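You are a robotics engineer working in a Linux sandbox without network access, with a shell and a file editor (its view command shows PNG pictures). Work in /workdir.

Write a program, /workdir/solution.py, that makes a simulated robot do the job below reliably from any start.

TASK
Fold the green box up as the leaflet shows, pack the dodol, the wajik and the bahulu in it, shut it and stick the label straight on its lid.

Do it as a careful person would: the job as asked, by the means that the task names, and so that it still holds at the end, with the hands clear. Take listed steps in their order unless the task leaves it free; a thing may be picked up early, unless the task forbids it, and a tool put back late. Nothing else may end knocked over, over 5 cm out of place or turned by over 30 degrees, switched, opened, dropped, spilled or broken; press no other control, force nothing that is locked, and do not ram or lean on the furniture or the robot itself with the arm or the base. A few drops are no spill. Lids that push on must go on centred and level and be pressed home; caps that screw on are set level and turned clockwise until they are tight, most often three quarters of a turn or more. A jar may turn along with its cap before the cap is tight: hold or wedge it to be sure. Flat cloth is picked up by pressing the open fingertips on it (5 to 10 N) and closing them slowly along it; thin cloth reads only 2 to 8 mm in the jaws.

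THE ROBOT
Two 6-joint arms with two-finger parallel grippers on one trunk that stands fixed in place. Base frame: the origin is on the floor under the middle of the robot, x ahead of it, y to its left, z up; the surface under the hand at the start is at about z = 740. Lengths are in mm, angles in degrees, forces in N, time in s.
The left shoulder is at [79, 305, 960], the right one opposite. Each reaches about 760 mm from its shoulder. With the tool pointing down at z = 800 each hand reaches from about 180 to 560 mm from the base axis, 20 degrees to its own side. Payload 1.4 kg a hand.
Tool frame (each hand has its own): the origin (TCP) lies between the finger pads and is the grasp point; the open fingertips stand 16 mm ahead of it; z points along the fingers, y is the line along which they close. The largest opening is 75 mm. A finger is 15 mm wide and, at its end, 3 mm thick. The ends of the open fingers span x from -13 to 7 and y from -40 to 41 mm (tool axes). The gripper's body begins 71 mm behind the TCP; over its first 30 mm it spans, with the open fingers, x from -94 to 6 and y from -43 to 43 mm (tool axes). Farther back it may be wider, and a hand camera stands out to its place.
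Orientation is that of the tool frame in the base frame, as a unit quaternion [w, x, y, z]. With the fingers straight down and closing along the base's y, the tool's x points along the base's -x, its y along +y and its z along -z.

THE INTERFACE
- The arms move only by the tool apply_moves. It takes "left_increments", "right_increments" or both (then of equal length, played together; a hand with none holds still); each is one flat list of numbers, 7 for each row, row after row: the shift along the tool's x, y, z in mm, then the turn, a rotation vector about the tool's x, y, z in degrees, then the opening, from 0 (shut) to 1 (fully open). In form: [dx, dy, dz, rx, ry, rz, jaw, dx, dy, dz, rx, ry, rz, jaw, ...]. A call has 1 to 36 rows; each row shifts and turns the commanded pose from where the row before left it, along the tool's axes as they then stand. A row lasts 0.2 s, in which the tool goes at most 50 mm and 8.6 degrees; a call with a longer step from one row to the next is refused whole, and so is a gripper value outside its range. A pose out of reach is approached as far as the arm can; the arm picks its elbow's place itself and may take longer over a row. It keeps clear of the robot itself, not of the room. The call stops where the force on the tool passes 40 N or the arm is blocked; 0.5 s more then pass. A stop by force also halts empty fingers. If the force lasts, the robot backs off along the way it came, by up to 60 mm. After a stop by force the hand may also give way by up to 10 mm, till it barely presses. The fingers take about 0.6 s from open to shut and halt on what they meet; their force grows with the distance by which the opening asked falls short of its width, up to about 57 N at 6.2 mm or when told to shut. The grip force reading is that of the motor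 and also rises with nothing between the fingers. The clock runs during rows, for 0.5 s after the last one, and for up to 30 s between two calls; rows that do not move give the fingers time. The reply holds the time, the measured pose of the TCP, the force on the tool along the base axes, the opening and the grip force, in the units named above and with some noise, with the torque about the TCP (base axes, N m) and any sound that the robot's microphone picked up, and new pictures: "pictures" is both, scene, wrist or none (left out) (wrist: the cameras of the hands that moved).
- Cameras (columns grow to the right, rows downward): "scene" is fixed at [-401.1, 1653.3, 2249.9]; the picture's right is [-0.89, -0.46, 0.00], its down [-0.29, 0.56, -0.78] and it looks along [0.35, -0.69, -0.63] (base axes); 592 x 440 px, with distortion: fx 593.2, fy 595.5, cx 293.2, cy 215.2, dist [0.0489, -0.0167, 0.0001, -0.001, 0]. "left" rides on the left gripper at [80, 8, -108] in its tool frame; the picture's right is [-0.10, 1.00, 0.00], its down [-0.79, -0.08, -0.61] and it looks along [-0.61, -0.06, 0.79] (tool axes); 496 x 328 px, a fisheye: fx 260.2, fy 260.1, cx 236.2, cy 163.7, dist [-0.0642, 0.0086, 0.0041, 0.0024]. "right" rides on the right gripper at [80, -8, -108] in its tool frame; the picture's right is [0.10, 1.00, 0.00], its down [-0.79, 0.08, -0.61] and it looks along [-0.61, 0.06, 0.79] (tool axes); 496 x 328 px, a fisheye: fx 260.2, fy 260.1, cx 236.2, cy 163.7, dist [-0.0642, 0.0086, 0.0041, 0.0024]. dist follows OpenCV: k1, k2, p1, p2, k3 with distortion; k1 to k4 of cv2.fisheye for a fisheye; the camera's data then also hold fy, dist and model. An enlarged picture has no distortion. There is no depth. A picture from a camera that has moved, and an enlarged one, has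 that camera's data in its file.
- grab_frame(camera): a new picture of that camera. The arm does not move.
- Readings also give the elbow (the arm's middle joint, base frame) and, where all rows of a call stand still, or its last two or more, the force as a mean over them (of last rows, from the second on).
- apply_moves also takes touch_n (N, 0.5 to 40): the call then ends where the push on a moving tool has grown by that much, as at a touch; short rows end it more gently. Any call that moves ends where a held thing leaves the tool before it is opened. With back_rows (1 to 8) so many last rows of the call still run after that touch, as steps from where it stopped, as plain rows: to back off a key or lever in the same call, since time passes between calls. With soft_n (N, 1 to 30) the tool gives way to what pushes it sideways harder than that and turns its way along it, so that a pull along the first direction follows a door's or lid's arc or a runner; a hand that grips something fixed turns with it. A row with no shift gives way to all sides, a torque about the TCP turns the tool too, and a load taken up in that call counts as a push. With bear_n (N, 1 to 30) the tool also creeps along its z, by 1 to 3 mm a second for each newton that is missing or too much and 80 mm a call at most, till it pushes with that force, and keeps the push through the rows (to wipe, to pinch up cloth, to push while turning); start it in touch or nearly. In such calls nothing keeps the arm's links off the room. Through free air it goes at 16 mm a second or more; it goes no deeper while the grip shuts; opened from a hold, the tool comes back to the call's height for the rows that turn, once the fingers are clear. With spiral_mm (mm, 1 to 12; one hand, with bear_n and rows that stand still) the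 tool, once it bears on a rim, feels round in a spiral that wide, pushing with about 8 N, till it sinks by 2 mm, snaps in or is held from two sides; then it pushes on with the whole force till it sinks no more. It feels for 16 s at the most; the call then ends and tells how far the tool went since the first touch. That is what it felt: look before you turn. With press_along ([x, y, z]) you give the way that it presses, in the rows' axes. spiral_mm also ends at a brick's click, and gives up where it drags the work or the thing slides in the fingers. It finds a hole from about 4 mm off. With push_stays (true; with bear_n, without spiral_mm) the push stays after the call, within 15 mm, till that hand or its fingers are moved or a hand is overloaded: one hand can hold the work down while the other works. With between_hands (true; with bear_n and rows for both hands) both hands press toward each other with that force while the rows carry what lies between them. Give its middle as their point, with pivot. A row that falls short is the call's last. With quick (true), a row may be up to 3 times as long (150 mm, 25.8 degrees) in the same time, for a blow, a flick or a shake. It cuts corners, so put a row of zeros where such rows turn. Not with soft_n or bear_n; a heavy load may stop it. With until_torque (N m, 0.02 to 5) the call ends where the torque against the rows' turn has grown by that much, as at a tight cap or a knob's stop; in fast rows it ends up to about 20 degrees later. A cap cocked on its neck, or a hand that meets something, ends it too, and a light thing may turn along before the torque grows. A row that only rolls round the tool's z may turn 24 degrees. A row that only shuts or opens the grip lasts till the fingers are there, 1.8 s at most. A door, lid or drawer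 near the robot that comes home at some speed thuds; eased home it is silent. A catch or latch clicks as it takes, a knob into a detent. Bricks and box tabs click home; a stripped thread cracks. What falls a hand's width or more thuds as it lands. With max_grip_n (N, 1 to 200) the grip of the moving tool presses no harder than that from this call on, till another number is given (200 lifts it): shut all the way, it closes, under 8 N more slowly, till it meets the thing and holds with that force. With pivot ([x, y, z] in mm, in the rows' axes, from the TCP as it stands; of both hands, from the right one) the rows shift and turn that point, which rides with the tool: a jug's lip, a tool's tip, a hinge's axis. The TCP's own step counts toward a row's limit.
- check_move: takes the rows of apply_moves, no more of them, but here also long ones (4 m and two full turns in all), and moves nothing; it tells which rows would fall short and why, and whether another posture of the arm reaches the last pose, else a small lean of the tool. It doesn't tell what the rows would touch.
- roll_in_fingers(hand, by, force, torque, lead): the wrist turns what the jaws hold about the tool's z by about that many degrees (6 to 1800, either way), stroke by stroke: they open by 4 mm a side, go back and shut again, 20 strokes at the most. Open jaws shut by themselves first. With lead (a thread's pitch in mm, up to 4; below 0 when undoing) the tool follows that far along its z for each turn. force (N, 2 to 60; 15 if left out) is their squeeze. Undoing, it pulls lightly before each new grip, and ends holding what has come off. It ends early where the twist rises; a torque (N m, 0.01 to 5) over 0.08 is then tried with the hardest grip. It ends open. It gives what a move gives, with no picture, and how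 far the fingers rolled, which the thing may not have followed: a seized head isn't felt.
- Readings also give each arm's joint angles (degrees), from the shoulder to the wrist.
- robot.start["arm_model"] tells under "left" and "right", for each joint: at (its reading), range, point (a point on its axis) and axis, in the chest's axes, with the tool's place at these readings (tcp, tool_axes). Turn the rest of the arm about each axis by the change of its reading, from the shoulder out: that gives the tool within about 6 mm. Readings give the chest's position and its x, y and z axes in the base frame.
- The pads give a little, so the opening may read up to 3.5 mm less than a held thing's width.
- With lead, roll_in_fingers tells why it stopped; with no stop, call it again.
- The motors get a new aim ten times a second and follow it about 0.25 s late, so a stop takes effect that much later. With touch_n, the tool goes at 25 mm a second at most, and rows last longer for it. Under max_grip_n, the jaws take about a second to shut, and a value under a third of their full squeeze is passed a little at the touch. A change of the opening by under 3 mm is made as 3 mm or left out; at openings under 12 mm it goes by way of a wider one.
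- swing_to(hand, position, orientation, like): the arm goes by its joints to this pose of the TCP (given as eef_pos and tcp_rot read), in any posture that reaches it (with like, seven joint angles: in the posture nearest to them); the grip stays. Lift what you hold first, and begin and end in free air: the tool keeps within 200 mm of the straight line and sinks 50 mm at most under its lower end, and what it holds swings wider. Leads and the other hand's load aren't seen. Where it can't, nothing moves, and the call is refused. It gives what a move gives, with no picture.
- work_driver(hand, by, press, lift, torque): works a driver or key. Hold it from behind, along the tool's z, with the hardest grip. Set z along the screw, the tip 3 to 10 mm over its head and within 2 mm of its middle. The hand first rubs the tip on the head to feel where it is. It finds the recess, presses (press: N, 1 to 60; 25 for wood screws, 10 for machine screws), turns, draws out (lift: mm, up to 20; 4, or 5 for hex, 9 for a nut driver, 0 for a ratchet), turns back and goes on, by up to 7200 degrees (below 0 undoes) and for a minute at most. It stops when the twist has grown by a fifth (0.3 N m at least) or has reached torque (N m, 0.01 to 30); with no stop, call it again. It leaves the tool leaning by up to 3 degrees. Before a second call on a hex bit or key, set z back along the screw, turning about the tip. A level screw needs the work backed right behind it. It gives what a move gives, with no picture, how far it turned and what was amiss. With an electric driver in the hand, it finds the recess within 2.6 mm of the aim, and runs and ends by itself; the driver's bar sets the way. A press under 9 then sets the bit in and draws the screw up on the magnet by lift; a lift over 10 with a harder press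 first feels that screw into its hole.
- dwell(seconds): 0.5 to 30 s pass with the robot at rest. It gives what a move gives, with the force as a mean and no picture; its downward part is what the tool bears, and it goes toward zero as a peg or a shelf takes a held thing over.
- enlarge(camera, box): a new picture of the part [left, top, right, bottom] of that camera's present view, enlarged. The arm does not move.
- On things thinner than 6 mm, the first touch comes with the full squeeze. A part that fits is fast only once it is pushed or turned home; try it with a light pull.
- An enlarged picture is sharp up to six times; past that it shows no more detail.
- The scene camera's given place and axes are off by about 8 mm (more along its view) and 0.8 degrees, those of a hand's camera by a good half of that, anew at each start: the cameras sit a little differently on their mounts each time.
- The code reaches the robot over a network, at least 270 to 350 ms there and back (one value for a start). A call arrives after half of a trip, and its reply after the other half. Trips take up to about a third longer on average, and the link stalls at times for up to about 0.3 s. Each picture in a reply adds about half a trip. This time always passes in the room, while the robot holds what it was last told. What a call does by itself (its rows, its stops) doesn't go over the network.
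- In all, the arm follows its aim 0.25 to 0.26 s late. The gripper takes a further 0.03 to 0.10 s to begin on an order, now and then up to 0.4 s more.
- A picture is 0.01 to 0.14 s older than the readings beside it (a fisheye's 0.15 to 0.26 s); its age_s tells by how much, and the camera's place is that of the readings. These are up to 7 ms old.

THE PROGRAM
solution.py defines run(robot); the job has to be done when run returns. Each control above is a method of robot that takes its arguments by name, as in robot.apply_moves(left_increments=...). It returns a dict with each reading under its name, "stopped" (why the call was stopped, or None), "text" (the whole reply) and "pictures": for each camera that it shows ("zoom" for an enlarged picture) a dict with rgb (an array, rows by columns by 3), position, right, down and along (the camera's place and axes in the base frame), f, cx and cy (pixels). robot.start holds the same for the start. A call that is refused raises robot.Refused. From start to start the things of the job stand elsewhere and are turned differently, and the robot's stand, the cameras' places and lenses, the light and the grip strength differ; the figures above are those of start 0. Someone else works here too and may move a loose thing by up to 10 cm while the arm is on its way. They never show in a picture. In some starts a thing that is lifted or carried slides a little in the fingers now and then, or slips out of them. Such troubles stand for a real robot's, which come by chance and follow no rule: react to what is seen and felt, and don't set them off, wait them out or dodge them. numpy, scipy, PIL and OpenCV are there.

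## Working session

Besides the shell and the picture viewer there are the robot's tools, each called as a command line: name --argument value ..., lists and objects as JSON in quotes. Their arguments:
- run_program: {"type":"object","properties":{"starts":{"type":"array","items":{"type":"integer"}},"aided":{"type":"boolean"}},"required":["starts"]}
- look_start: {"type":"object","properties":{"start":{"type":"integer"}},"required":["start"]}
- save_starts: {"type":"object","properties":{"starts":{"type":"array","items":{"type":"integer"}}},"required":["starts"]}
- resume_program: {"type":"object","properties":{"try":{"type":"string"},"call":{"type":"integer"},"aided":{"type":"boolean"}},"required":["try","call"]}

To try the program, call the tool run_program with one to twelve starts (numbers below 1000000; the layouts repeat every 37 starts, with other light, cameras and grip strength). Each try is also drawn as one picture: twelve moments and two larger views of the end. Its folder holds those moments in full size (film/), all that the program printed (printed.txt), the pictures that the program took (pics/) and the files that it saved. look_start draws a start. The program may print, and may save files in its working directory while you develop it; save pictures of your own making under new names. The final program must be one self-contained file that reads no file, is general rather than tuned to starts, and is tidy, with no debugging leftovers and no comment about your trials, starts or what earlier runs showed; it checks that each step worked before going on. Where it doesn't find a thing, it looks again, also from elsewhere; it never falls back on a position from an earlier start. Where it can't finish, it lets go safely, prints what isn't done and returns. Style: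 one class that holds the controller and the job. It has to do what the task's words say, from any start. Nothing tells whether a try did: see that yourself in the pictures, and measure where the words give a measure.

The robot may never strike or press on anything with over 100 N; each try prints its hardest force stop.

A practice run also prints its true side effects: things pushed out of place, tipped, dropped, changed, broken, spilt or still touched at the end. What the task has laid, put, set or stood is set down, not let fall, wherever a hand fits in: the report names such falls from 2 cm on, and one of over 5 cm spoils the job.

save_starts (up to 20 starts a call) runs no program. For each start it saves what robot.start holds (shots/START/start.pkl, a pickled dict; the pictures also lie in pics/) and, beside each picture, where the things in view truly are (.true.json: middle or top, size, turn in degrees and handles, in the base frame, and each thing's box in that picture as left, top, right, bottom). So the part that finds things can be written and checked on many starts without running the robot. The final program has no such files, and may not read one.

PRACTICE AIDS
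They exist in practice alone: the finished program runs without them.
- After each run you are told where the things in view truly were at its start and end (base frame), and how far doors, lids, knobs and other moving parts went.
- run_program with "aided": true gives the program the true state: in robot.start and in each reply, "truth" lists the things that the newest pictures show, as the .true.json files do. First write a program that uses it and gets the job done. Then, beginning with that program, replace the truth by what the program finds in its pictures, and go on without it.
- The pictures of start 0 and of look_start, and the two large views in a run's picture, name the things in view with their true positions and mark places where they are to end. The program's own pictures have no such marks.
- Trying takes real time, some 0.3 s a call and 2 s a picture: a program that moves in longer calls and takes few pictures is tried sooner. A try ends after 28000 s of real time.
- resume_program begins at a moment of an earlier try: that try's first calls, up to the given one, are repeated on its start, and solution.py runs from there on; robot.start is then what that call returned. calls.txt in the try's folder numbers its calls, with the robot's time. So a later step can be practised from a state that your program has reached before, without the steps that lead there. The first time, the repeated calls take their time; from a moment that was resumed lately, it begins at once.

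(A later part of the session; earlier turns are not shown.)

```bash
cd /workdir; ls runs/046_start75/z08* ; sed -n '800,812p' runs/046_start75/calls.txt | cut -c1-260; grep -n "def spot_label" -A62 src/25_things.py; awk '/=== raise right/{c++} c==1' runs/046_start51/out.txt | cut -c1-330 | head -12
```

```text
runs/046_start75/z0809.png
runs/046_start75/z0852.png
800 2095.6 s grab_frame
801 2099.0 s apply_moves
802 2099.3 s grab_frame
803 2103.6 s apply_moves
804 2104.0 s check_move
805 2105.4 s apply_moves
806 2106.5 s apply_moves
807 2107.5 s apply_moves
808 2108.8 s apply_moves
809 2109.1 s enlarge
810 2110.3 s apply_moves
811 2111.4 s apply_moves
812 2112.8 s apply_moves
46:    def spot_label(self, view, middle, reach, on_lid=False):
47-        """The pose of the light label within reach of a point: on the dark lid, or standing out from the dark feeder."""
48-        red, eye = view.rgb[..., 0] / np.percentile(view.rgb[..., 0], 90), self.eye(view)
49-        light = np.where(view.free & (on_lid | (view.green < 0.2 * view.light + 3)), red, np.nan)
50-
51-        def shades(places, points):
52-            frames = inv(eye) @ planar(*places.T, middle[2])
53-            return sample(light, project(view.camera, carry(frames, np.c_[points, 0 * points[:, 0]])))
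54-
55-        def share(hits, values):
56-            return hits.sum(1) / (hits.shape[1] - 0.5 * np.isnan(values).sum(1))
57-
58-        def match(places):
59-            paper, ground = shades(places, np.transpose(choices((-21, 0, 21), (-5, 10, 22, 33)))), shades(places, dark)
60-            around = shades(places, beyond)
61-            hidden = (carry(inv(planar(*places.T)), eye[:3, 3])[:, :2] - (0, 44)) @ np.sign(np.fix((beyond - (0, 44)) / 70)).T > 50
62-            below = eye[0, 3] + (carry(planar(*places.T), np.c_[beyond, 0 * beyond[:, 0]])[..., 0] - eye[0, 3]) * (eye[2, 3] - TABLE) / (eye[2, 3] - middle[2])
63-            around = np.where(hidden | (below < max(self.table_edge, PLATE[1][0] + 25) + 10) | on_lid, np.nan, around)
64-            return share(paper > 0.6, paper) * share(ground < 0.55, ground) ** 2 * (1 - (around < 0.45).sum(1) / 6).clip(0)
65-
66-        dark = np.transpose(choices((-46, -40, 40, 46), (2, 22, 44)))
67-        dark = np.vstack([dark, -dark] if on_lid else [dark, np.transpose(choices((-44, -15, 15, 44), (52, 70, 86)))])
68-        beyond = np.array([(x, y) for x in (-76, 76) for y in (5, 30, 58, 85)] + [(x, y) for x in (-44, -14, 14, 44) for y in (-56, 118)])
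69-        places = np.stack(choices(*(np.arange(-reach, reach, 10.0) + v for v in middle[:2]), [0]), -1)
70-        places = places[(places[:, 0] > self.table_edge + 40) & (norm(places[:, :2] - eye[:2, 3]) < 1.8 * (eye[2, 3] - middle[2]))]
71-        ring = np.c_[cos(np.arange(0, 360, 30)), sin(np.arange(0, 360, 30))]
72-        places = places[((shades(places, 20 * ring) > 0.6).sum(1) > 6) & ((shades(places, 56 * ring) < 0.55).sum(1) > 3)]
73-        if not len(places):
74-            return None
75-        places = (places[:, None] + np.outer(np.arange(0, 360, 15), Z)).reshape(-1, 3)
76-        places = places[np.argsort(-match(places))[:8]]
77-        rim = np.array([(1, -1), (1, 1), (-1, 1), (-1, -1), (1, -1)]) * LABEL / 2
78-        points, ways = dotted(rim if on_lid else np.maximum(rim[:4], (-99, -6)), 5)
79-        for size in (6, 4, 3, 2, 1, 0.6, 0.4):
80-            places = np.vstack([places, np.repeat(places, 60, 0) + self.random.normal(0, size, (60 * len(places), 3))])
81-            inner, outer = (shades(places, points + ways[:, ::-1] * (d, -d)) for d in (-min(size, 1) - 0.6, size + 0.8))
82-            places = places[np.argsort(-np.nan_to_num(inner - outer).mean(1) - match(places) * min(size / 2, 1))[:8]]
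83-        return planar(*places[0], middle[2]) if match(places[:1])[0] > 0.75 else None
84-
85-    def seek_label(self):
86-        """Finds the label on its feeder and looks at it from close by."""
87-        for attempt in range(20):
88-            place = self.things.get("label", (0, None))[1]
89-            if place is not None and attempt % 5 < 4:
90-                view = self.view_of("right", place, np.r_[LABEL + 30, 0], (190, 260))
91-            else:
92-                place = planar(self.table_edge + self.random.uniform(80, 380), self.random.uniform(-480, -200), 0)
93-                view = self.view_of("right", place, np.array([200, 200, 0]), (340, 430))
94-            if view and self.note_label(view) < 300 and norm(six(inv(place) @ self.things["label"][1]) * (3, 3, 3, 1, 1, 1)) < 9:
95-                return
96-        raise Snag("the label can't be found")
97-
98-    def note_label(self, view):
99-        """Notes the label and its feeder if a view shows them. Returns how far from the camera they are."""
100-        place = self.spot_label(view, (self.table_edge + 300, -350, TABLE + FEEDER[2]), 330)
101-        if place is None:
102-            return 999
103-        self.note("label", place)
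104-        self.note("feeder", place @ shift(0, 40, -FEEDER[2]))
105-        return norm(place[:3, 3] - self.eye(view)[:3, 3])
106-
107-    def in_tray(self, place):
108-        return self.angles["left outer"] > 60 and (abs(carry(inv(self.box), place[:3, 3])[:2]) < (80, 40)).all()
=== raise right by right t=957.9 cost -43 along [-0.   4.7 -8.8] box [ 409.6   92.7 -127.4] 
  look right [336] hits 177 0.67 misfit 2 place [ 409.1   92.5 -127.4]   0.8s
[340] pinch t=974.2 | r tip[171.5  25.5  26. ] err[ 3.2 -1.9 -9.2] F[-1.8 -0.4  0. ] w2.1 g50 | l tip[-93.  -27.8  42. ] err[2.  0.2 0. ] F[-1.   0.5  9.8] w8.8 g50 B408,89,742,-128,0 lbe=89.5 lfe=89.5 liw=98.9 low=89.9 lwt=81.5 rbe=59.7 rfe=77.3 riw=73.3 row=6.7 rwt=10.6
[341] over t=977.7 | r tip[143.   22.1  65. ] err[ 47.8  -3.1 -29.2] F[14.9  2.1 -4.8] w2.1 g50 | l tip[-107.4  -33.2   41.7] err[-12.4  -5.2  -0.3] F[-8.6  0.1  9. ] w10.1 g50 B412,102,751,-127,5 lbe=90.1 lfe=90.0 liw=92.5 low=90.4 lwt=88.0 rbe=62.7 rfe=78.5 riw=52.7 row=19.1 rwt=36.7
   STOPPED right hand out of reach, approached as far as the arm can row 1 (row 1: the arm would meet the other arm; short by 17.0 mm and 4.0 degrees)
SNAG the arm stopped: right hand out of reach, approached as far as the arm can: row 1 (row 1: the arm would meet the other arm; short by 17.0 mm and 4.0 degrees)
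  look right [349] hits 148 0.68 misfit 0 place [ 421.1  107.2 -127.4] NEW rfe=74(80)~2.5 ro=5(15)~1.8 rt=-0(31)~2.6 ri=54(39)~2.5 1.4s
   INSPECT True {'right inner': (54, 39)}
steps 25 fold
=== slide by front by left t=987.2 cost -32 along [  0.   0. -10.] box [ 421.1  107.2 -127.4] to [ 460.9  106.9 -119.4]
   ANCHOR right False [ 0.   0.   0.  -0.5 -0.   0.1] 3.8999999999999773
   ANCHOR left False [ 0.2  0.1  0.1  0.1 -0.3  0.3] 1.099999999999909
```

```bash
cd /workdir; python3 mont.py /tmp/m.png 3 1.0 runs/046_start75/z0809.png runs/046_start75/z0852.png $(ls runs/046_start75/pics/*80[23]*right*.png | head -1) 2>&1 | tail -1; ls runs/046_start75/pics | tail -30 | tr '\n' ' '; sed -n '1,200p' src/10_arm.py | grep -n "def " ; sed -n 27,56p src/01_const.py
```

```text
954_right.json 954_right.png 956_right.json 956_right.png 958_right.json 958_right.png 960_right.json 960_right.png 963_right.json 963_right.png 965_right.json 965_right.png 967_right.json 967_right.png 970_left.json 970_left.png 972_right.json 972_right.png 974_right.json 974_right.png 976_right.json 976_right.png 985_left.json 985_left.png 987_right.json 987_right.png 989_right.json 989_right.png 998_left.json 998_left.png 2:    def __init__(self, robot):
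30:    def read_arm(self, h):
48:    def read_pose(self, h):
53:    def chain(a, q):
65:    def solve(self, a, goal):
67:        def signed(u, v, axis):
70:        def flat(v, ahead=a.ahead):
95:    def torques(self, a, q, force=None, at=None):
106:    def lag(self, a, q, push):
111:    def base(a, learnt):
114:    def true_pose(self, a, q, learnt):
118:    def motor_angles(self, h, goal):
126:    def joints(self, h):
131:    def where(self, h):
135:    def width(self, h):
140:    def resync(self, h):
146:    def anchor(self, h):
154:    def expand(self, h, ways, step):
174:    def move(self, plans, step=30, **options):
178:    def orders(self, plans, step):
199:    def order(a):
SWEETS = {"dodol": (0.15, 0.55), "wajik": (0.55, 1.0), "bahulu": (-0.3, 0.15)}
SWEET, FEEDER, LABEL = np.array([46.0, 85, 18]), np.array([118.0, 120, 75]), np.array([60.0, 80])

# The left gripper's outline as its camera sees it when it is open, from the fingertips.
GRIPPER_OUTLINE = [
    [(6.5, -62, -75), (7.4, -61.1, -71.3), (7.4, -55.1, -56.6), (7.1, -47.6, -38), (6.7, -44.4, -28.9),
     (6, -40.2, -1.3), (6, -37.5, -1.3), (-7.3, -37.5, -1.6), (-37.1, -37.5, -44.1), (-48.4, -37.5, -60.8)],
    [(-36.4, 37.5, -47.6), (-8.8, 37.5, -3.4), (6, 37.5, -1.3), (6, 40.2, -1.3), (7.2, 44.4, -29.9),
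     (7.6, 49.8, -44), (7.1, 59.8, -67), (6.4, 60.6, -80.6)],
    [(2.3, -17.9, -88.6), (2.3, -1, -88.6)],
    [(8.4, 3.1, -81.7), (8.5, 21, -81.7)],
]

PALM = np.array([8.4, 0, -81.7])

# For each joint: how far its motor and its gear give (degrees per N m), and its dead band from friction.
SOFTNESS = 1 / np.radians([80, 80, 80, 10, 10, 10])
GIVE = np.array([0.1, 0.03, 0.04, 0.25, 0.55, 0.4])
DEAD_BAND = np.array([0.22, 0.9, 0.62, 0.63, 0.48, 0.5])
# How far the fingertips are told beyond what they press on at most, lest the robot take the arm for blocked.
USUAL_LAG, LONGEST_LAG, SHOVE_LAG = 108.0, 128.0, 190.0
# What is learnt about an arm: joint offsets, pose of its base, pose of its camera, give under load.
ARM_MEAN = np.r_[np.zeros(18), 0, 0, -0.1, 0.6, 0.9, 0]
ARM_SPREAD = np.r_[np.full(6, 3.0), 1, 1, 1, 15, 15, 8, 0.4, 0.4, 0.4, 4, 4, 6, 0.01, 0.2, 0.3, 0.5, 0.5, 0.5]
LOOK_NOISE = np.r_[np.full(3, 0.15), np.full(3, 0.7)]
# The plate that carries the arms, and where the left hand waits.
PLATE, PARK = (np.array([-150, -600, 801]), np.array([151, 600, 864])), np.array([260, 420, 930])

# A crease: its stiffness and that of the lid's (N mm per degree and mm of length), the share of a bend that stays,
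# the bend that springs back whole, and the time in which that part sets too while the bend is held.
```

View /tmp/m.png

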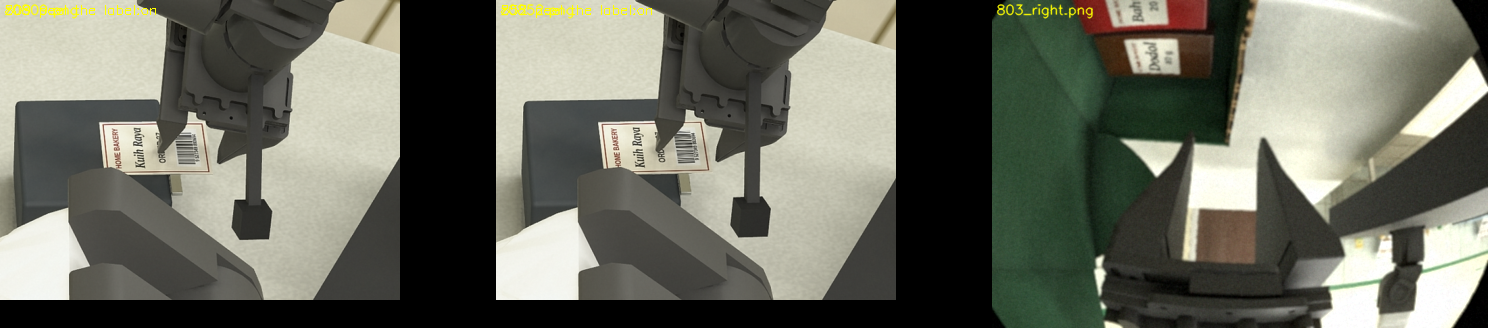

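```bash
cd /workdir; cat > an47.py <<'E'
import re,glob
P=[];B=[];L=[];S=[];E=[]
for f in sorted(glob.glob('runs/04[456]_*/out.txt')):
    t=open(f).read(); r=f[6:8]+'/'+re.search(r'start(\d+)',f)[1]
    for blk in re.split(r'(?m)^=== ',t)[1:]:
        head=blk.split('\n')[0]
        g=lambda line,k,d=None:(float(m[1]) if (m:=re.search(r' %s=(-?[\d.]+)'%k,line)) else d)
        box=lambda line:[float(x) for x in re.search(r' B(-?\d+),(-?\d+)',line).groups()]
        ph={m[1]:m[0] for m in re.finditer(r'(?m)^\[\d+\] (\S+) .*',blk)}
        m=re.match(r'(fold|slide by) (front|left inner|right inner)( from (\d+))?',head)
        if m and 'pinch' in ph:
            k={'front':'fw','left inner':'liw','right inner':'riw'}[m[2]]; w=re.search(r' w([\d.]+) g(\d+)',ph['pinch']); 
            if m[1]=='fold' and 'over' in ph:
                a,b=box(ph['pinch']),box(ph['over']); P.append((float(w[1]),int(w[2]),r,m[2][:7],m[4],g(ph['pinch'],k),round(((a[0]-b[0])**2+(a[1]-b[1])**2)**.5)))
        if head.startswith('push back') and 'leave' in ph:
            prev=re.findall(r' bw=([\d.]+)',t[:t.index(head)]); B.append((float(prev[-1]),r,re.search(r'along \[(.*?)\]',head)[1],g(ph['leave'],'bw'),g(ph['leave'],'l',0),g(ph['leave'],'tf',0)))
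        if head.startswith('shut') and 'down' in ph and g(ph['near'],'l',0)<30:
            a,b,c=box(ph['near']),box(ph['wedge']),box(ph['down']); d=lambda a,b:round(((a[0]-b[0])**2+(a[1]-b[1])**2)**.5)
            S.append(f"{r} {head.split()[4][0]} {re.search(r'along \[(.*?)\]',head)[1]} lid {g(ph['near'],'l',0)} tf {g(ph['near'],'tf')} | wedge {g(ph['wedge'],'l')} {re.search(r'err.*?] F.*?]',ph['wedge'])[0]} mv{d(a,b)} | down {g(ph['down'],'l')} {re.search(r'err.*?] F.*?]',ph['down'])[0]} mv{d(b,c)} | end {g(list(ph.values())[-1],'l')}")
        if head.startswith('raise') and 'over' in ph and 'pinch' in ph:
            s=head.split()[1][0]; E.append((min(g(ph['pinch'],s+'be',99),g(ph['pinch'],s+'fe',99)),r,g(ph['over'],s+'ow')))
    m=re.findall(r'thing label .* off \[(.*?)\]',t)
    if m: L.append(r+':'+','.join(m[-1].split()))
print(len(P)); [print(p) for p in sorted(P,reverse=True)[:14]]; print('moved',[p for p in P if p[-1]>20])
[print(b) for b in sorted(B)[:9]]; print(L); [print(re.sub(r'  +',' ',s)) for s in S]; print(sorted(E)[:22])
E
python3 an47.py; grep -B7 -A1 "=== fold the tuck" runs/046_start79/out.txt | cut -c1-220
```

```text
steps 48 shut
=== slide by front by left t=1594.0 cost -33 along [  0.   0. -10.] box [298.3 127.2 -92. ] to [ 438.4  127.6 -116. ]
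  look left [633] hits 122 0.55 misfit 3 place [297.1 127.3 -92.4]   1.2s
[634] pinch t=1613.4 | l tip[-47.6 -57.3  34.6] err[-2.2 -2.7 -0.7] F[0.2 0.  8.7] w2.2 g52 B298,125,741,-92,0 bw=89.7 fw=90.3 lbe=89.5 lfe=89.5 liw=102.7 llw=93.6 low=89.7 lwt=76.5 l=-1.1 rfe=89.5
[636] leave t=1620.0 | l tip[-47.7 -54.7  89.4] err[-2.7 -0.6  0.4] F[ 0.3  0.3 -1.3] w34.4 g0 B435,129,741,-115,0 bw=89.7 fw=91.2 lbe=89.5 lfe=89.5 liw=102.8 llw=93.6 low=89.7 lwt=76.4 l=-0.7 tf=-28.7
  look left [637] hits 106 0.56 misfit 3 place [ 430.4  130.8 -115.6] NEW  0.9s
steps 49 shut
=== fold the tuck by right t=1620.0 cost -2 along [-8.3 -0.2 -5.6] box [ 430.4  130.8 -115.6] 
  look right [641] NONE 0.0sTraceback (most recent call last):
  File "/workdir/an47.py", line 18, in <module>
    a,b,c=box(ph['near']),box(ph['wedge']),box(ph['down']); d=lambda a,b:round(((a[0]-b[0])**2+(a[1]-b[1])**2)**.5)
                              ~~^^^^^^^^^
KeyError: 'wedge'
```

```bash
cd /workdir; sed -i "s/if head.startswith('shut') and 'down' in ph and/if head.startswith('shut') and 'down' in ph and 'wedge' in ph and/" an47.py; python3 an47.py; cat src/15_room.py
```

```text
123
(6.9, 16, '45/55', 'front', '56', 40.2, 8)
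(6.5, 8, '46/79', 'front', '56', 42.6, 66)
(6.2, 6, '46/80', 'front', '66', 58.7, 18)
(6.1, 6, '45/62', 'front', '56', 46.9, 12)
(5.9, 12, '46/45', 'front', '66', 54.4, 3)
(5.8, 8, '44/39', 'front', '56', 46.7, 19)
(5.5, 10, '44/40', 'front', '56', 45.2, 9)
(5.1, 11, '44/60', 'front', '66', 56.5, 5)
(4.9, 10, '46/81', 'front', '56', 47.4, 4)
(4.9, 7, '46/87', 'front', '56', 49.7, 2)
(4.8, 16, '45/49', 'front', '56', 45.8, 10)
(4.8, 14, '45/48', 'front', '56', 45.2, 10)
(4.5, 11, '45/53', 'front', '66', 55.0, 2)
(4.5, 6, '46/81', 'left in', '84', 68.0, 6)
moved [(2.1, 50, '46/51', 'right i', '56', 27.0, 61), (6.5, 8, '46/79', 'front', '56', 42.6, 66), (3.4, 56, '46/86', 'front', '56', 31.6, 68)]
(2.7, '45/54', '-0.  -6.2 -7.9', 87.0, 0, -2.3)
(43.0, '46/76', ' 0.  -4.4 -9. ', 81.6, -27.1, -36.9)
(43.2, '45/41', '-4.4  0.  -9. ', 82.7, 1.3, 0)
(43.5, '46/56', '  0.   0. -10.', 84.3, 1.2, -17.6)
(43.5, '46/77', '-1.7 -1.7 -9.7', 72.9, 1.3, 0)
(43.7, '45/62', '-0.  -4.4 -9. ', 68.9, 1.2, 0)
(44.0, '44/40', '-1.7 -1.7 -9.7', 83.9, 1.3, 0)
(44.5, '45/55', '  0.   0. -10.', 87.9, 0.6, -34.5)
(45.0, '44/46', '-4.4  0.  -9. ', 8.4, -6.4, 4.1)
['44/39:3.7,3.1', '44/40:3.2,2.1', '44/42:3.2,1.6', '44/44:5.,2.', '44/46:3.6,2.4', '44/50:0.6,-5.7', '44/52:2.6,0.2', '44/58:4.,1.8', '44/59:1.9,3.4', '44/60:-0.4,0.5', '44/61:2.1,-1.4', '44/74:1.3,-2.8', '45/38:3.5,2.6', '45/41:2.9,1.9', '45/43:2.3,-2.8', '45/47:3.4,3.1', '45/48:2.3,-3.6', '45/49:5.7,-0.6', '45/53:1.2,0.6', '45/54:3.5,-1.5', '45/55:-0.3,-2.3', '45/57:3.3,1.6', '45/62:6.2,1.3', '45/63:3.3,2.8', '46/45:5.,2.1', '46/51:1.4,1.4', '46/56:3.,3.5', '46/75:4.2,4.', '46/76:3.6,6.1', '46/77:2.1,2.3', '46/79:3.1,0.5', '46/80:2.8,-3.4', '46/81:6.4,0.5', '46/85:0.1,-2.9', '46/86:0.9,-0.5', '46/87:1.5,-5.7']
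45/41 l 4.7 -2.1 -8.6 lid 0 tf 55.7 | wedge 18.7 err[ 4.8 -4.3 9.4] F[-0.5 0.2 7.3] mv4 | down 79.4 err[ 3.3 -5.8 -6.4] F[ 0.3 -1.5 6.3] mv3 | end 75.0
45/48 l 4.7 -2.1 -8.6 lid -9.8 tf 55.9 | wedge 16.3 err[ 2.5 -2.1 0.7] F[1.6 0.4 4.8] mv3 | down 71.7 err[ 1.5 -2.7 -2.9] F[ 0.3 -1.4 8.3] mv1 | end 46.4
45/53 r -4.7 -2.1 -8.6 lid 1.6 tf 56.0 | wedge 10.2 err[-2. 1.7 3.7] F[ 1. -0.2 5.1] mv3 | down 38.9 err[3.3 8.5 7.7] F[-0.1 -0.5 10.5] mv13 | end 17.7
45/54 l 4.7 -2.1 -8.6 lid 0.6 tf 54.7 | wedge 21.2 err[-1. -2.1 4.6] F[ 0.7 -0.4 4.6] mv1 | down 75.2 err[-2.3 -2.5 -2.7] F[-1.2 -2.8 9.7] mv0 | end 80.2
45/55 r -4.7 -2.1 -8.6 lid 0.7 tf 49.9 | wedge 16.5 err[-1.7 0.1 7. ] F[ 1.8 -0.8 4.8] mv2 | down 73.0 err[-1.7 -3.4 -1.1] F[-0.6 -2.6 7.7] mv0 | end 90.6
45/63 l 4.7 -2.1 -8.6 lid 12.1 tf 49.0 | wedge 36.3 err[ 1.6 -6.7 3.8] F[ 0.3 -0.1 3.9] mv3 | down 77.7 err[ 1. -9.9 -4.5] F[ 0.2 -2.8 8.6] mv0 | end 76.0
46/45 l 4.7 -2.1 -8.6 lid 0 tf 51.9 | wedge 8.4 err[4.2 3.7 5. ] F[-1.1 0.7 1.9] mv6 | down 47.8 err[ 3.6 10. 10.5] F[1.1 0.6 8.8] mv1 | end 77.3
46/56 l 4.7 -2.1 -8.6 lid 1.4 tf 50.8 | wedge 12.0 err[2.7 4.3 4.5] F[1.7 0.5 5.1] mv4 | down 38.2 err[-5.1 9.4 6.4] F[1. 0.5 9.4] mv16 | end 19.0
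46/56 l 2.4 -2.3 -9.4 lid 19.0 tf 88.5 | wedge 32.8 err[-0.5 -1.9 -1.5] F[-0.3 -0.9 2.6] mv6 | down 72.7 err[-0.2 -3.7 -3.8] F[ 2.1 -2.1 7.6] mv0 | end 50.2
46/75 r -4.7 -2.1 -8.6 lid 13.1 tf 47.5 | wedge 39.9 err[-1.6 -9.9 1.8] F[-3.1 -0.9 4.1] mv1 | down 79.4 err[ 0.7 -6.3 -3.5] F[ 1.5 -0.8 9.7] mv7 | end 91.1
46/77 r -4.7 -2.1 -8.6 lid 1.3 tf 53.3 | wedge 16.2 err[-2.2 0.3 6.4] F[-0.6 1.2 4.6] mv2 | down 71.5 err[-2.1 -3.2 -0.5] F[-2.3 -1.2 7. ] mv2 | end 90.8
46/79 r -4.7 -2.1 -8.6 lid 0 tf 52.7 | wedge 11.8 err[-2.6 4.2 5.2] F[-0.9 0.2 3.8] mv4 | down 49.4 err[-1.4 9.6 6.2] F[-0.4 -0.2 7.9] mv4 | end 58.4
46/80 l 4.7 -2.1 -8.6 lid 3.7 tf 53.3 | wedge 20.2 err[-1.2 -2.9 6.6] F[1.3 0.1 5.8] mv1 | down 74.8 err[-1.5 -6. -3.1] F[ 1. -3.6 8. ] mv1 | end 46.9
46/81 l 4.7 -2.1 -8.6 lid 9.9 tf 49.4 | wedge 36.3 err[ 0.5 -7.2 1.6] F[ 0.7 -0.1 5.3] mv1 | down 81.9 err[-2. -9.3 -9.6] F[ 0.9 -2.1 5.6] mv3 | end 91.0
46/85 r -4.7 -2.1 -8.6 lid 0 tf 58.2 | wedge 12.4 err[-2.9 2.8 5.4] F[-0.3 0.6 4. ] mv3 | down 40.6 err[ 1.4 11.8 7.3] F[-1.6 0.3 10.4] mv9 | end 21.5
46/85 r -4.7 -2.1 -8.6 lid 21.5 tf 89.6 | wedge 35.1 err[-1.3 -3.2 3.3] F[ 0.6 -0.6 3.7] mv4 | down 75.9 err[-1.2 -6.8 -3.1] F[ 0.6 -1.1 7.4] mv0 | end 60.8
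46/87 r -4.7 -2.1 -8.6 lid 1.6 tf 49.5 | wedge 8.7 err[-2.5 2.9 2.9] F[-2.3 1.7 3.3] mv8 | down 40.2 err[1.3 6.8 8.4] F[ 0.4 -1.5 11.4] mv10 | end 12.3
46/87 r -4.7 -2.1 -8.6 lid 17.9 tf 76.0 | wedge 36.5 err[ 0.1 -6.3 -1.2] F[-1.4 -0.1 4.2] mv1 | down 77.2 err[ 0.9 -6.7 -4.7] F[ 0.8 -1.9 7.4] mv0 | end 91.1
[(57.8, '46/51', 89.1), (59.4, '46/51', 44.7), (59.5, '46/51', 26.3), (59.7, '46/51', 19.1), (59.9, '45/49', 78.4), (59.9, '46/51', 20.5), (60.0, '45/49', 94.5), (60.0, '46/51', 23.4), (60.0, '46/51', 77.9), (60.2, '45/47', 10.1), (63.9, '44/52', 81.9), (64.6, '44/46', 89.7), (66.0, '46/80', 90.5), (66.3, '46/80', 62.1), (66.3, '46/85', 78.9), (66.8, '44/74', 85.0), (67.1, '46/56', 73.9), (67.4, '45/47', 90.9), (68.1, '44/50', 83.9), (68.7, '46/75', 88.3), (68.8, '45/47', 83.4), (68.8, '46/75', 71.1)]

    # ---------------------------------------------------------------- clearance

    def build_gripper(self):
        """Balls (x, y, z, radius) that fill the shut fingers and the rest of the left hand."""
        finger, rim = [], []
        for depth in (2, 7, 13, 20, 28, 37, 47, 58, 70):
            r = np.interp(depth, (0, 28, 66), (1.5, 3.6, 11.5))
            back = -6.5 - 0.85 * depth + r
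            row = np.linspace(back, 6.5 - r, 2 + int((6 - back) / max(2 * r, 11)))
            finger += [(x, r, -depth, r) for x in row]
            rim += [depth in (2, 37, 70) and x in (row[0], row[-1]) for x in row]
        palm = [(x, y, -96, 14) for x in (-80, -56, -32, -8) for y in (-30, -10, 10, 30)]
        rest = [(-44, 0, z, 31) for z in (-136, -161, -186)] + [(x, 5, -142, 7) for x in (0, 20, 40, 60)] + [(86, 8, -135, 16)]
        self.fingers = np.vstack([finger, np.array(finger) * (1, -1, 1, 1)])
        self.hand = np.vstack([self.fingers, palm, rest])
        self.radii = np.r_[self.hand[:, 3], 31, 29, 35, 35, [32] * 6]
        self.rim = np.flatnonzero(rim * 2 + [abs(ball[1]) > 20 for ball in palm] + [True] * (len(rest) + 9) + [False])

    def hand_balls(self, h, goal, jaw):
        """Centres of the balls that fill a hand."""
        opening = np.sign(self.hand[:, 1]) * (np.arange(len(self.hand)) < len(self.fingers))
        return carry(goal, self.hand[:, :3] * (1, SIDE[h], 1)
                     + Y * (opening * SIDE[h] * np.asarray(jaw)[..., None] / 2)[..., None])

    def balls(self, h, q, jaw):
        """Centres of the balls that fill an arm, in its own reckoning."""
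        tool, points, axes = self.chain(self.arms[h], q)
        wrist = carry(tool, (-44, 0, -183))
        out = unit(points[..., 4, :] - wrist)
        more = [wrist + out * 45, wrist + out * 68] + [points[..., 3, :] + axes[..., 3, :] * d for d in (12, -12)]
        more += [points[..., 3, :] + (points[..., 2, :] - points[..., 3, :]) * t for t in np.linspace(0.2, 1, 5)]
        more.append(points[..., 1, :])
        return np.concatenate([self.hand_balls(h, tool, jaw), np.stack(more, -2)], -2)

    def true_balls(self, h, q, jaw):
        a = self.arms[h]
        return carry(self.base(a, a.learnt), self.balls(h, q + a.learnt[:6] + a.learnt[18:] * self.torques(a, q), jaw))

    def body(self, h, q, jaw, push=0):
        """An arm's balls as the robot reckons them from its orders, and as they truly are."""
        return np.stack([self.balls(h, q + push * (SOFTNESS + GIVE), jaw), self.true_balls(h, q, jaw)], -3)

    def stance(self, h):
        a = self.arms[h]
        return self.body(h, a.q, a.jaw, a.push)

    def slabs(self, angles=None, place=np.eye(4)):
        """The panels that stand off the table and the sweets in the box, as slabs (pose, low corner, high corner)."""
        return {**{name: (place @ fold, np.r_[panel.outline.min(0), 0] + 18 * Y * ("wing" in name),
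                           np.r_[panel.outline.max(0), 2 * HALF_CARD])
                   for (name, panel), fold in zip(self.panels.items(), self.folded(angles).values())
                   if (panel.outline @ fold[2, :2]).max() + fold[2, 3] > 8},
                **{name: block(place @ spot, SWEET) for name, spot in self.packed.items()}}

    def box_slabs(self):
        return self.slabs(place=self.box) if self.box_places else {}

    def gap(self, centres, slabs, touch=()):
        """What balls have to spare from slabs. The fingers may come nearer, and may touch some."""
        is_finger = np.arange(centres.shape[-2]) < len(self.fingers)
        spare, gaps = self.radii[:len(is_finger)] + np.where(is_finger, 2, 7), np.full(centres.shape[:-2], 99.0)
        for name, (place, low, high) in slabs.items():
            first = len(self.fingers) if name in touch else 0
            distance = box_distance(carry(inv(place), centres[..., first:, :]), low, high)
            gaps = np.minimum(gaps, (distance - spare[first:]).min(-1))
        return gaps

    def room(self, body, touch=()):
        """What an arm has to spare from the robot's trunk and mast, its own shoulder, the table and the things that stand about."""
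        true, count = body[..., 1, :, :], len(self.fingers)
        trunk = (box_distance(body[..., self.rim, :], *PLATE) - self.radii[self.rim]).min(-1) - (25, 8)
        above = true[..., 2] - self.radii - TABLE
        table = np.minimum(above[..., count:].min(-1) - 7, np.where(above[..., :count].min(-1) < -4, -9, 99))
        hand, (elbow, shoulder) = self.rim[:-9], np.moveaxis(body[..., 0, -2:, None, :], -3, 0)
        offs, along = body[..., 0, hand, :] - shoulder, unit(elbow - shoulder)
        own = norm(offs - along * np.maximum(dot(offs, along), 0)[..., None]) - self.radii[hand] - 62
        return np.min([trunk.min(-1), table, own.min(-1), true[..., 0].min(-1, where=abs(true[..., 1]) < 90, initial=200) - 95,
                       self.gap(true, self.obstacles, touch)], 0)

    def apart(self, one, other):
        """What two arms have to spare from each other."""
        p, q, radii = one[..., self.rim, :], other[..., self.rim, :], self.radii[self.rim]
        square = dot(p, p)[..., None] + dot(q, q)[..., None, :] - 2 * p @ np.swapaxes(q, -1, -2)
        return ((np.sqrt(np.maximum(square, 0)) - radii - radii[:, None]).min((-1, -2)) - (29, 12)).min(-1)

    def between(self, a, start, end, step=38):
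        """Rows of joint angles that lead evenly from one posture to another."""
        poses = self.chain(a, np.linspace(start, end, 9))[0]
        steps = six(inv(poses[:-1]) @ poses[1:])
        count = int(8 * max(norm(steps[:, 3:]).max() / step, norm(steps[:, :3]).max() / 8)) + 1
        return np.linspace(start, end, count + 1)[1:]

    def route(self, h, goal, jaw):
        """Rows of joint angles that take a hand to a pose through free air, or None."""
        a, other = self.arms[h], self.stance(OTHER[h])
        slabs = self.box_slabs()
        end = self.motor_angles(h, goal)[0]
        if self.apart(self.body(h, end, jaw), other) < min(self.apart(self.stance(h), other), -8):
            return None

        def room(q):
            body = self.body(h, np.stack([q, q], 1), np.array([jaw, a.jaw]))
            true, tips = body[..., 1, :, :], body[..., 1, [0, len(self.fingers) // 2], :]
            return np.min([self.room(body), self.apart(body, other), self.gap(true, slabs), self.gap(tips, slabs) - a.load,
                           true[..., 2].min(-1) - TABLE - 12 - a.load], (0, 2))

        def tries():
            for ups in (0, 0), (0, 50), (50, 0), (50, 50), (50, 120), (120, 50), (120, 120), (200, 200):
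                yield [shift(0, 0, up) @ p for p, up in zip((a.goal, goal), ups) if up]
            for height in 170, 220, 255, 290:
                yield [shift(0, 0, max(TABLE + height - p[2, 3], 10)) @ p for p in (a.goal, goal)]
            for back in 40, 90:
                yield [a.goal @ shift(0, 0, -back), goal @ shift(0, 0, -back)]
            for _ in range(150):
                ends = [[p @ shift(0, 0, -self.random.uniform(20, 110)), shift(0, 0, self.random.uniform(20, 70)) @ p][self.random.integers(2)]
                        for p in (a.goal, goal)]
                vias = shift(self.random.normal(0, 55, 3) + self.random.normal(0, 45, (2, 3)) + (0, 40 * SIDE[h], 70)) @ ends
                yield [p for p in (ends[0], *vias, ends[1]) if self.random.random() < 0.7]
            swerves = self.random.normal(0, (30, 25, 30, 30, 20, 15), (3, 1500, 6))
            shares = np.sort(self.random.uniform(0.2, 0.9, (2, 1500, 1)), 0)
            vias = self.true_pose(a, a.q + (end - a.q) * shares + swerves[0] + 0.4 * swerves[1:], a.learnt)
            stops, spare = self.motor_angles(h, vias)
            for k in np.flatnonzero((spare > 0).all(0) & (room(stops[0]) > 12) & (room(stops[1]) > 12))[:150]:
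                up = shift(0, 0, self.random.uniform(15, 50))
                yield [up @ a.goal, *vias[:, k], up @ goal][int(self.motor_angles(h, up @ a.goal)[1] < 0):]

        first, last = room(np.array([a.q, end]))
        best, best_spare = None, -99
        for k, vias in enumerate(tries()):
            stops, spare = self.motor_angles(h, np.array([*vias, goal]))
            if spare[:-1].min(initial=9) < 0:
                continue
            path = np.vstack([self.between(a, p, q, 19) for p, q in zip([a.q, *stops], stops)])
            count = np.arange(len(path))
            spare = (room(path) - np.min([first + count * 1.5, last + count[::-1] * 1.5, 13.5 + 0 * count], 0)).min()
            if spare > best_spare:
                best, best_spare = stops, spare
            if best_spare > -1.5 - min(k, 165) / 13:
                return np.vstack([self.between(a, p, q) for p, q in zip([a.q, *best], best)])
        return None

    def travel(self, h, goal, jaw=None):
        a = self.arms[h]
        jaw = a.jaw if jaw is None else jaw
        path = self.route(h, goal, jaw)
        if path is None and self.park(h):
            path = self.route(h, goal, jaw)
        if path is None:
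            raise Snag(f"the {h} hand has no free way")
        self.follow(h, path, goal, jaw)

    def follow(self, h, path, goal, jaw):
        a = self.arms[h]
        if a.adrift:
            self.anchor(h)
        a.goal, a.jaw, a.effort, a.push, orders = goal, jaw, np.zeros(7), np.zeros(6), []
        for q in path:
            a.q, a.sense = q, np.clip(a.sense + (q - a.q) / 0.25, -1, 1)
            orders.append(self.order(a))
        self.send({h: orders})

    def parked(self, h):
        return norm(self.arms[h].goal[:3, 3] - PARK * (1, SIDE[h], 1)) < 40

    def park(self, h):
        """Takes a hand to its own side of the table, if there is a way. Tells whether it went."""
        a, goal = self.arms[h], pose(aimed(-Z, (-1, -0.3 * SIDE[h], 0)), PARK * (1, SIDE[h], 1))
        path = None if self.parked(h) else self.route(h, goal, a.jaw)
        if path is not None:
            self.follow(h, path, goal, a.jaw)
        return path is not None

    def reach(self, h, goal, jaw=None, body=None):
        """Brings a hand to a pose, with the other one out of the way of it and of its work."""
        jaw = self.arms[h].jaw if jaw is None else jaw
        body = self.body(h, self.motor_angles(h, goal)[0], jaw) if body is None else body
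        if self.apart(body, self.stance(OTHER[h])).min() < 25 or self.route(h, goal, jaw) is None:
            if not self.park(OTHER[h]) and not self.parked(OTHER[h]) and self.park(h):
                self.park(OTHER[h])
        self.travel(h, goal, jaw)
```

```bash
cd /workdir; cat why.py | head -20; cat > t75.py <<'E'
exec(open('/workdir/why.py').read())
import glob
for run in ['046_start75','046_start45','046_start77','046_start81','046_start87']:
  ks=[int(m) for m in re.findall(r'steps (\d+) label',open(f'runs/{run}/out.txt').read())]
  for k in ks[1:2]:
    p=ck(run,k)
    if run.endswith('75'):
        L=p.things['label'][1]
        for hold,job in sorted(p.peels().items(),key=lambda x:x[1].cost):
            s=job.step; out=[]
            for key in (1,2,3,4):
                balls=p.hand_balls(job.hand,p.box@s.goals[job.index,key],s.jaws[job.index,key]); n=len(p.fingers)
                fr,lo,hi=p.obstacles['feeder']; d=box_distance(carry(inv(fr),balls),lo,hi)-p.radii[:len(balls)]
                out.append(f'{d[:n//2].min():.0f}/{d[n//2:n].min():.0f}/{d[n:].min():.0f}')
            g=inv(L)@p.box@s.goals[job.index,2]
            sys.stdout.write(f'{hold} cost {job.cost:.0f} z {g[:3,2].round(2)} y {g[:3,1].round(2)} {out}\n')
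        sys.stdout.write(f"{p.obstacles['feeder'][1:]} {p.obstacles['label'][1:]}\n")
        sys.stdout.write(str((inv(L)@p.where('right')).round(2))+'\n')
    else: sys.stdout.write(f'{run} {getattr(p,"label_hold",None)}\n')
E
python3 t75.py; sed -n 1,30p src/25_things.py | grep -n "def note" -A12; grep -n "near\|\] on " runs/046_start{45,77,81,87}/out.txt | grep "w4[34]\.[0-9] g0" | grep "tip\[ *-\?[0-9][0-9][0-9]" | grep "\] on" | cut -c1-130
```

```text
exec(open('/workdir/ckl.py').read())
import builtins
P=builtins.print
def why(p, steps):
    P('box',p.box_places[-1],'edge %.0f'%p.table_edge,{k:round(v) for k,v in p.angles.items() if abs(v)>4}, p.failures)
    for r,s in steps:
        blk={}
        for h in HANDS:
            v=s.gaps[h].argmax()
            g={n:min(p.gap(p.hand_balls(h,s.goals[v,k],s.jaws[v,k]),{n:sl[n]},s.touch) for k,sl in enumerate(s.slabs) if n in sl) for n in set().union(*s.slabs)}
            blk[h[0]]={n:round(float(x)) for n,x in g.items() if x<3}
        P(' ',r,s.title,'ok',[(s.gaps[h]>0).sum().item() for h in HANDS],blk,'here',[len(p.variants(s,h,p.box,0,12)) for h in HANDS],
          'holders',[(p.holders(s).gaps[h]>0).sum().item() for h in HANDS] if s.held else '', 'arr',bool(p.arrange(s,p.box)))
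    grips=[(s.title,[len(p.variants(s,h,p.box,0,30)) for h in HANDS]) for s in p.handles()]; P('  grips',grips)
    places,far,before=p.slide_map(); ok=np.isfinite(far); P('  map',len(places),ok.sum())
def firstno(run):
    k=0
    for l in open(f'/workdir/runs/{run}/out.txt'):
        if l.startswith('steps'): k=int(l.split()[1])
        if 'no step can' in l: yield k,
('right', np.int64(8)) cost -26 z [-0.  1. -1.] y [0. 1. 1.] ['33/28/86', '16/11/61', '8/3/61', '1/-1/62']
('right', np.int64(10)) cost -22 z [-1.  1. -1.] y [0. 1. 1.] ['30/25/72', '15/10/48', '7/2/48', '-0/-3/49']
('right', np.int64(7)) cost -20 z [ 0.  1. -1.] y [0. 1. 1.] ['34/30/104', '20/10/80', '11/3/80', '2/-0/81']
('right', np.int64(0)) cost -10 z [ 0.  0. -1.] y [-0. -1. -0.] ['29/34/104', '6/22/79', '2/12/79', '-1/2/80']
('right', np.int64(9)) cost -6 z [ 0.  0. -1.] y [0. 1. 0.] ['32/26/101', '21/5/77', '11/0/77', '1/-2/78']
('right', np.int64(1)) cost -5 z [ 0.  0. -1.] y [-0. -1. -0.] ['23/31/85', '-0/22/60', '-3/12/60', '-2/1/61']
('right', np.int64(3)) cost -1 z [ 1.  0. -1.] y [-0. -1. -0.] ['19/28/71', '-2/22/47', '-4/11/47', '-3/1/48']
('right', np.int64(11)) cost -1 z [ 1.  0. -1.] y [0. 1. 0.] ['29/19/89', '22/-1/68', '11/-4/68', '1/-2/68']
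('left', np.int64(12)) cost 1 z [ 1.  0. -1.] y [0. 1. 0.] ['17/27/73', '2/20/54', '-2/10/54', '-3/0/54']
('left', np.int64(13)) cost 4 z [ 1.  0. -0.] y [0. 1. 0.] ['12/24/60', '1/19/39', '-3/9/39', '-3/-0/40']
('right', np.int64(12)) cost 10 z [ 1.  0. -1.] y [0. 1. 0.] ['26/14/73', '22/-2/53', '11/-5/53', '1/-3/54']
(array([-61., -62.,   0.]), array([61., 62., 79.])) (array([-30., -40.,   0.]), array([30., 40.,  1.]))
[[ -1.  -0.   1.   3.]
 [  0.   1.   0. -12.]
 [ -1.   0.  -1.  18.]
 [  0.   0.   0.   1.]]
046_start45 ('right', np.int64(7))
046_start77 ('left', np.int64(0))
046_start81 ('right', np.int64(1))
046_start87 ('right', np.int64(11))
runs/046_start45/out.txt:498:[742] on t=1953.9 | r tip[236.4 -71.6  73.9] err[-0.7 -1.3 -1.1] F[-1.3 -0.4  0.4] w44.0 g0 B397,-81,
runs/046_start77/out.txt:499:[730] on t=1982.2 | l tip[284.6 208.   73.4] err[ 0.3 -0.2 -1.6] F[-1.7 -4.5 -0.2] w44.5 g0 B427,43,7
runs/046_start81/out.txt:516:[777] on t=2031.4 | r tip[299.7  -9.8  74.9] err[ 0.3 -0.8 -0.1] F[-0.5 -1.4  0.8] w43.9 g0 B375,-89,
runs/046_start87/out.txt:514:[770] on t=1974.6 | r tip[386.2 287.6  73.4] err[ 1.1 -1.6 -1.6] F[ 0.3 -0.5  0.6] w43.9 g0 B430,20,7
```

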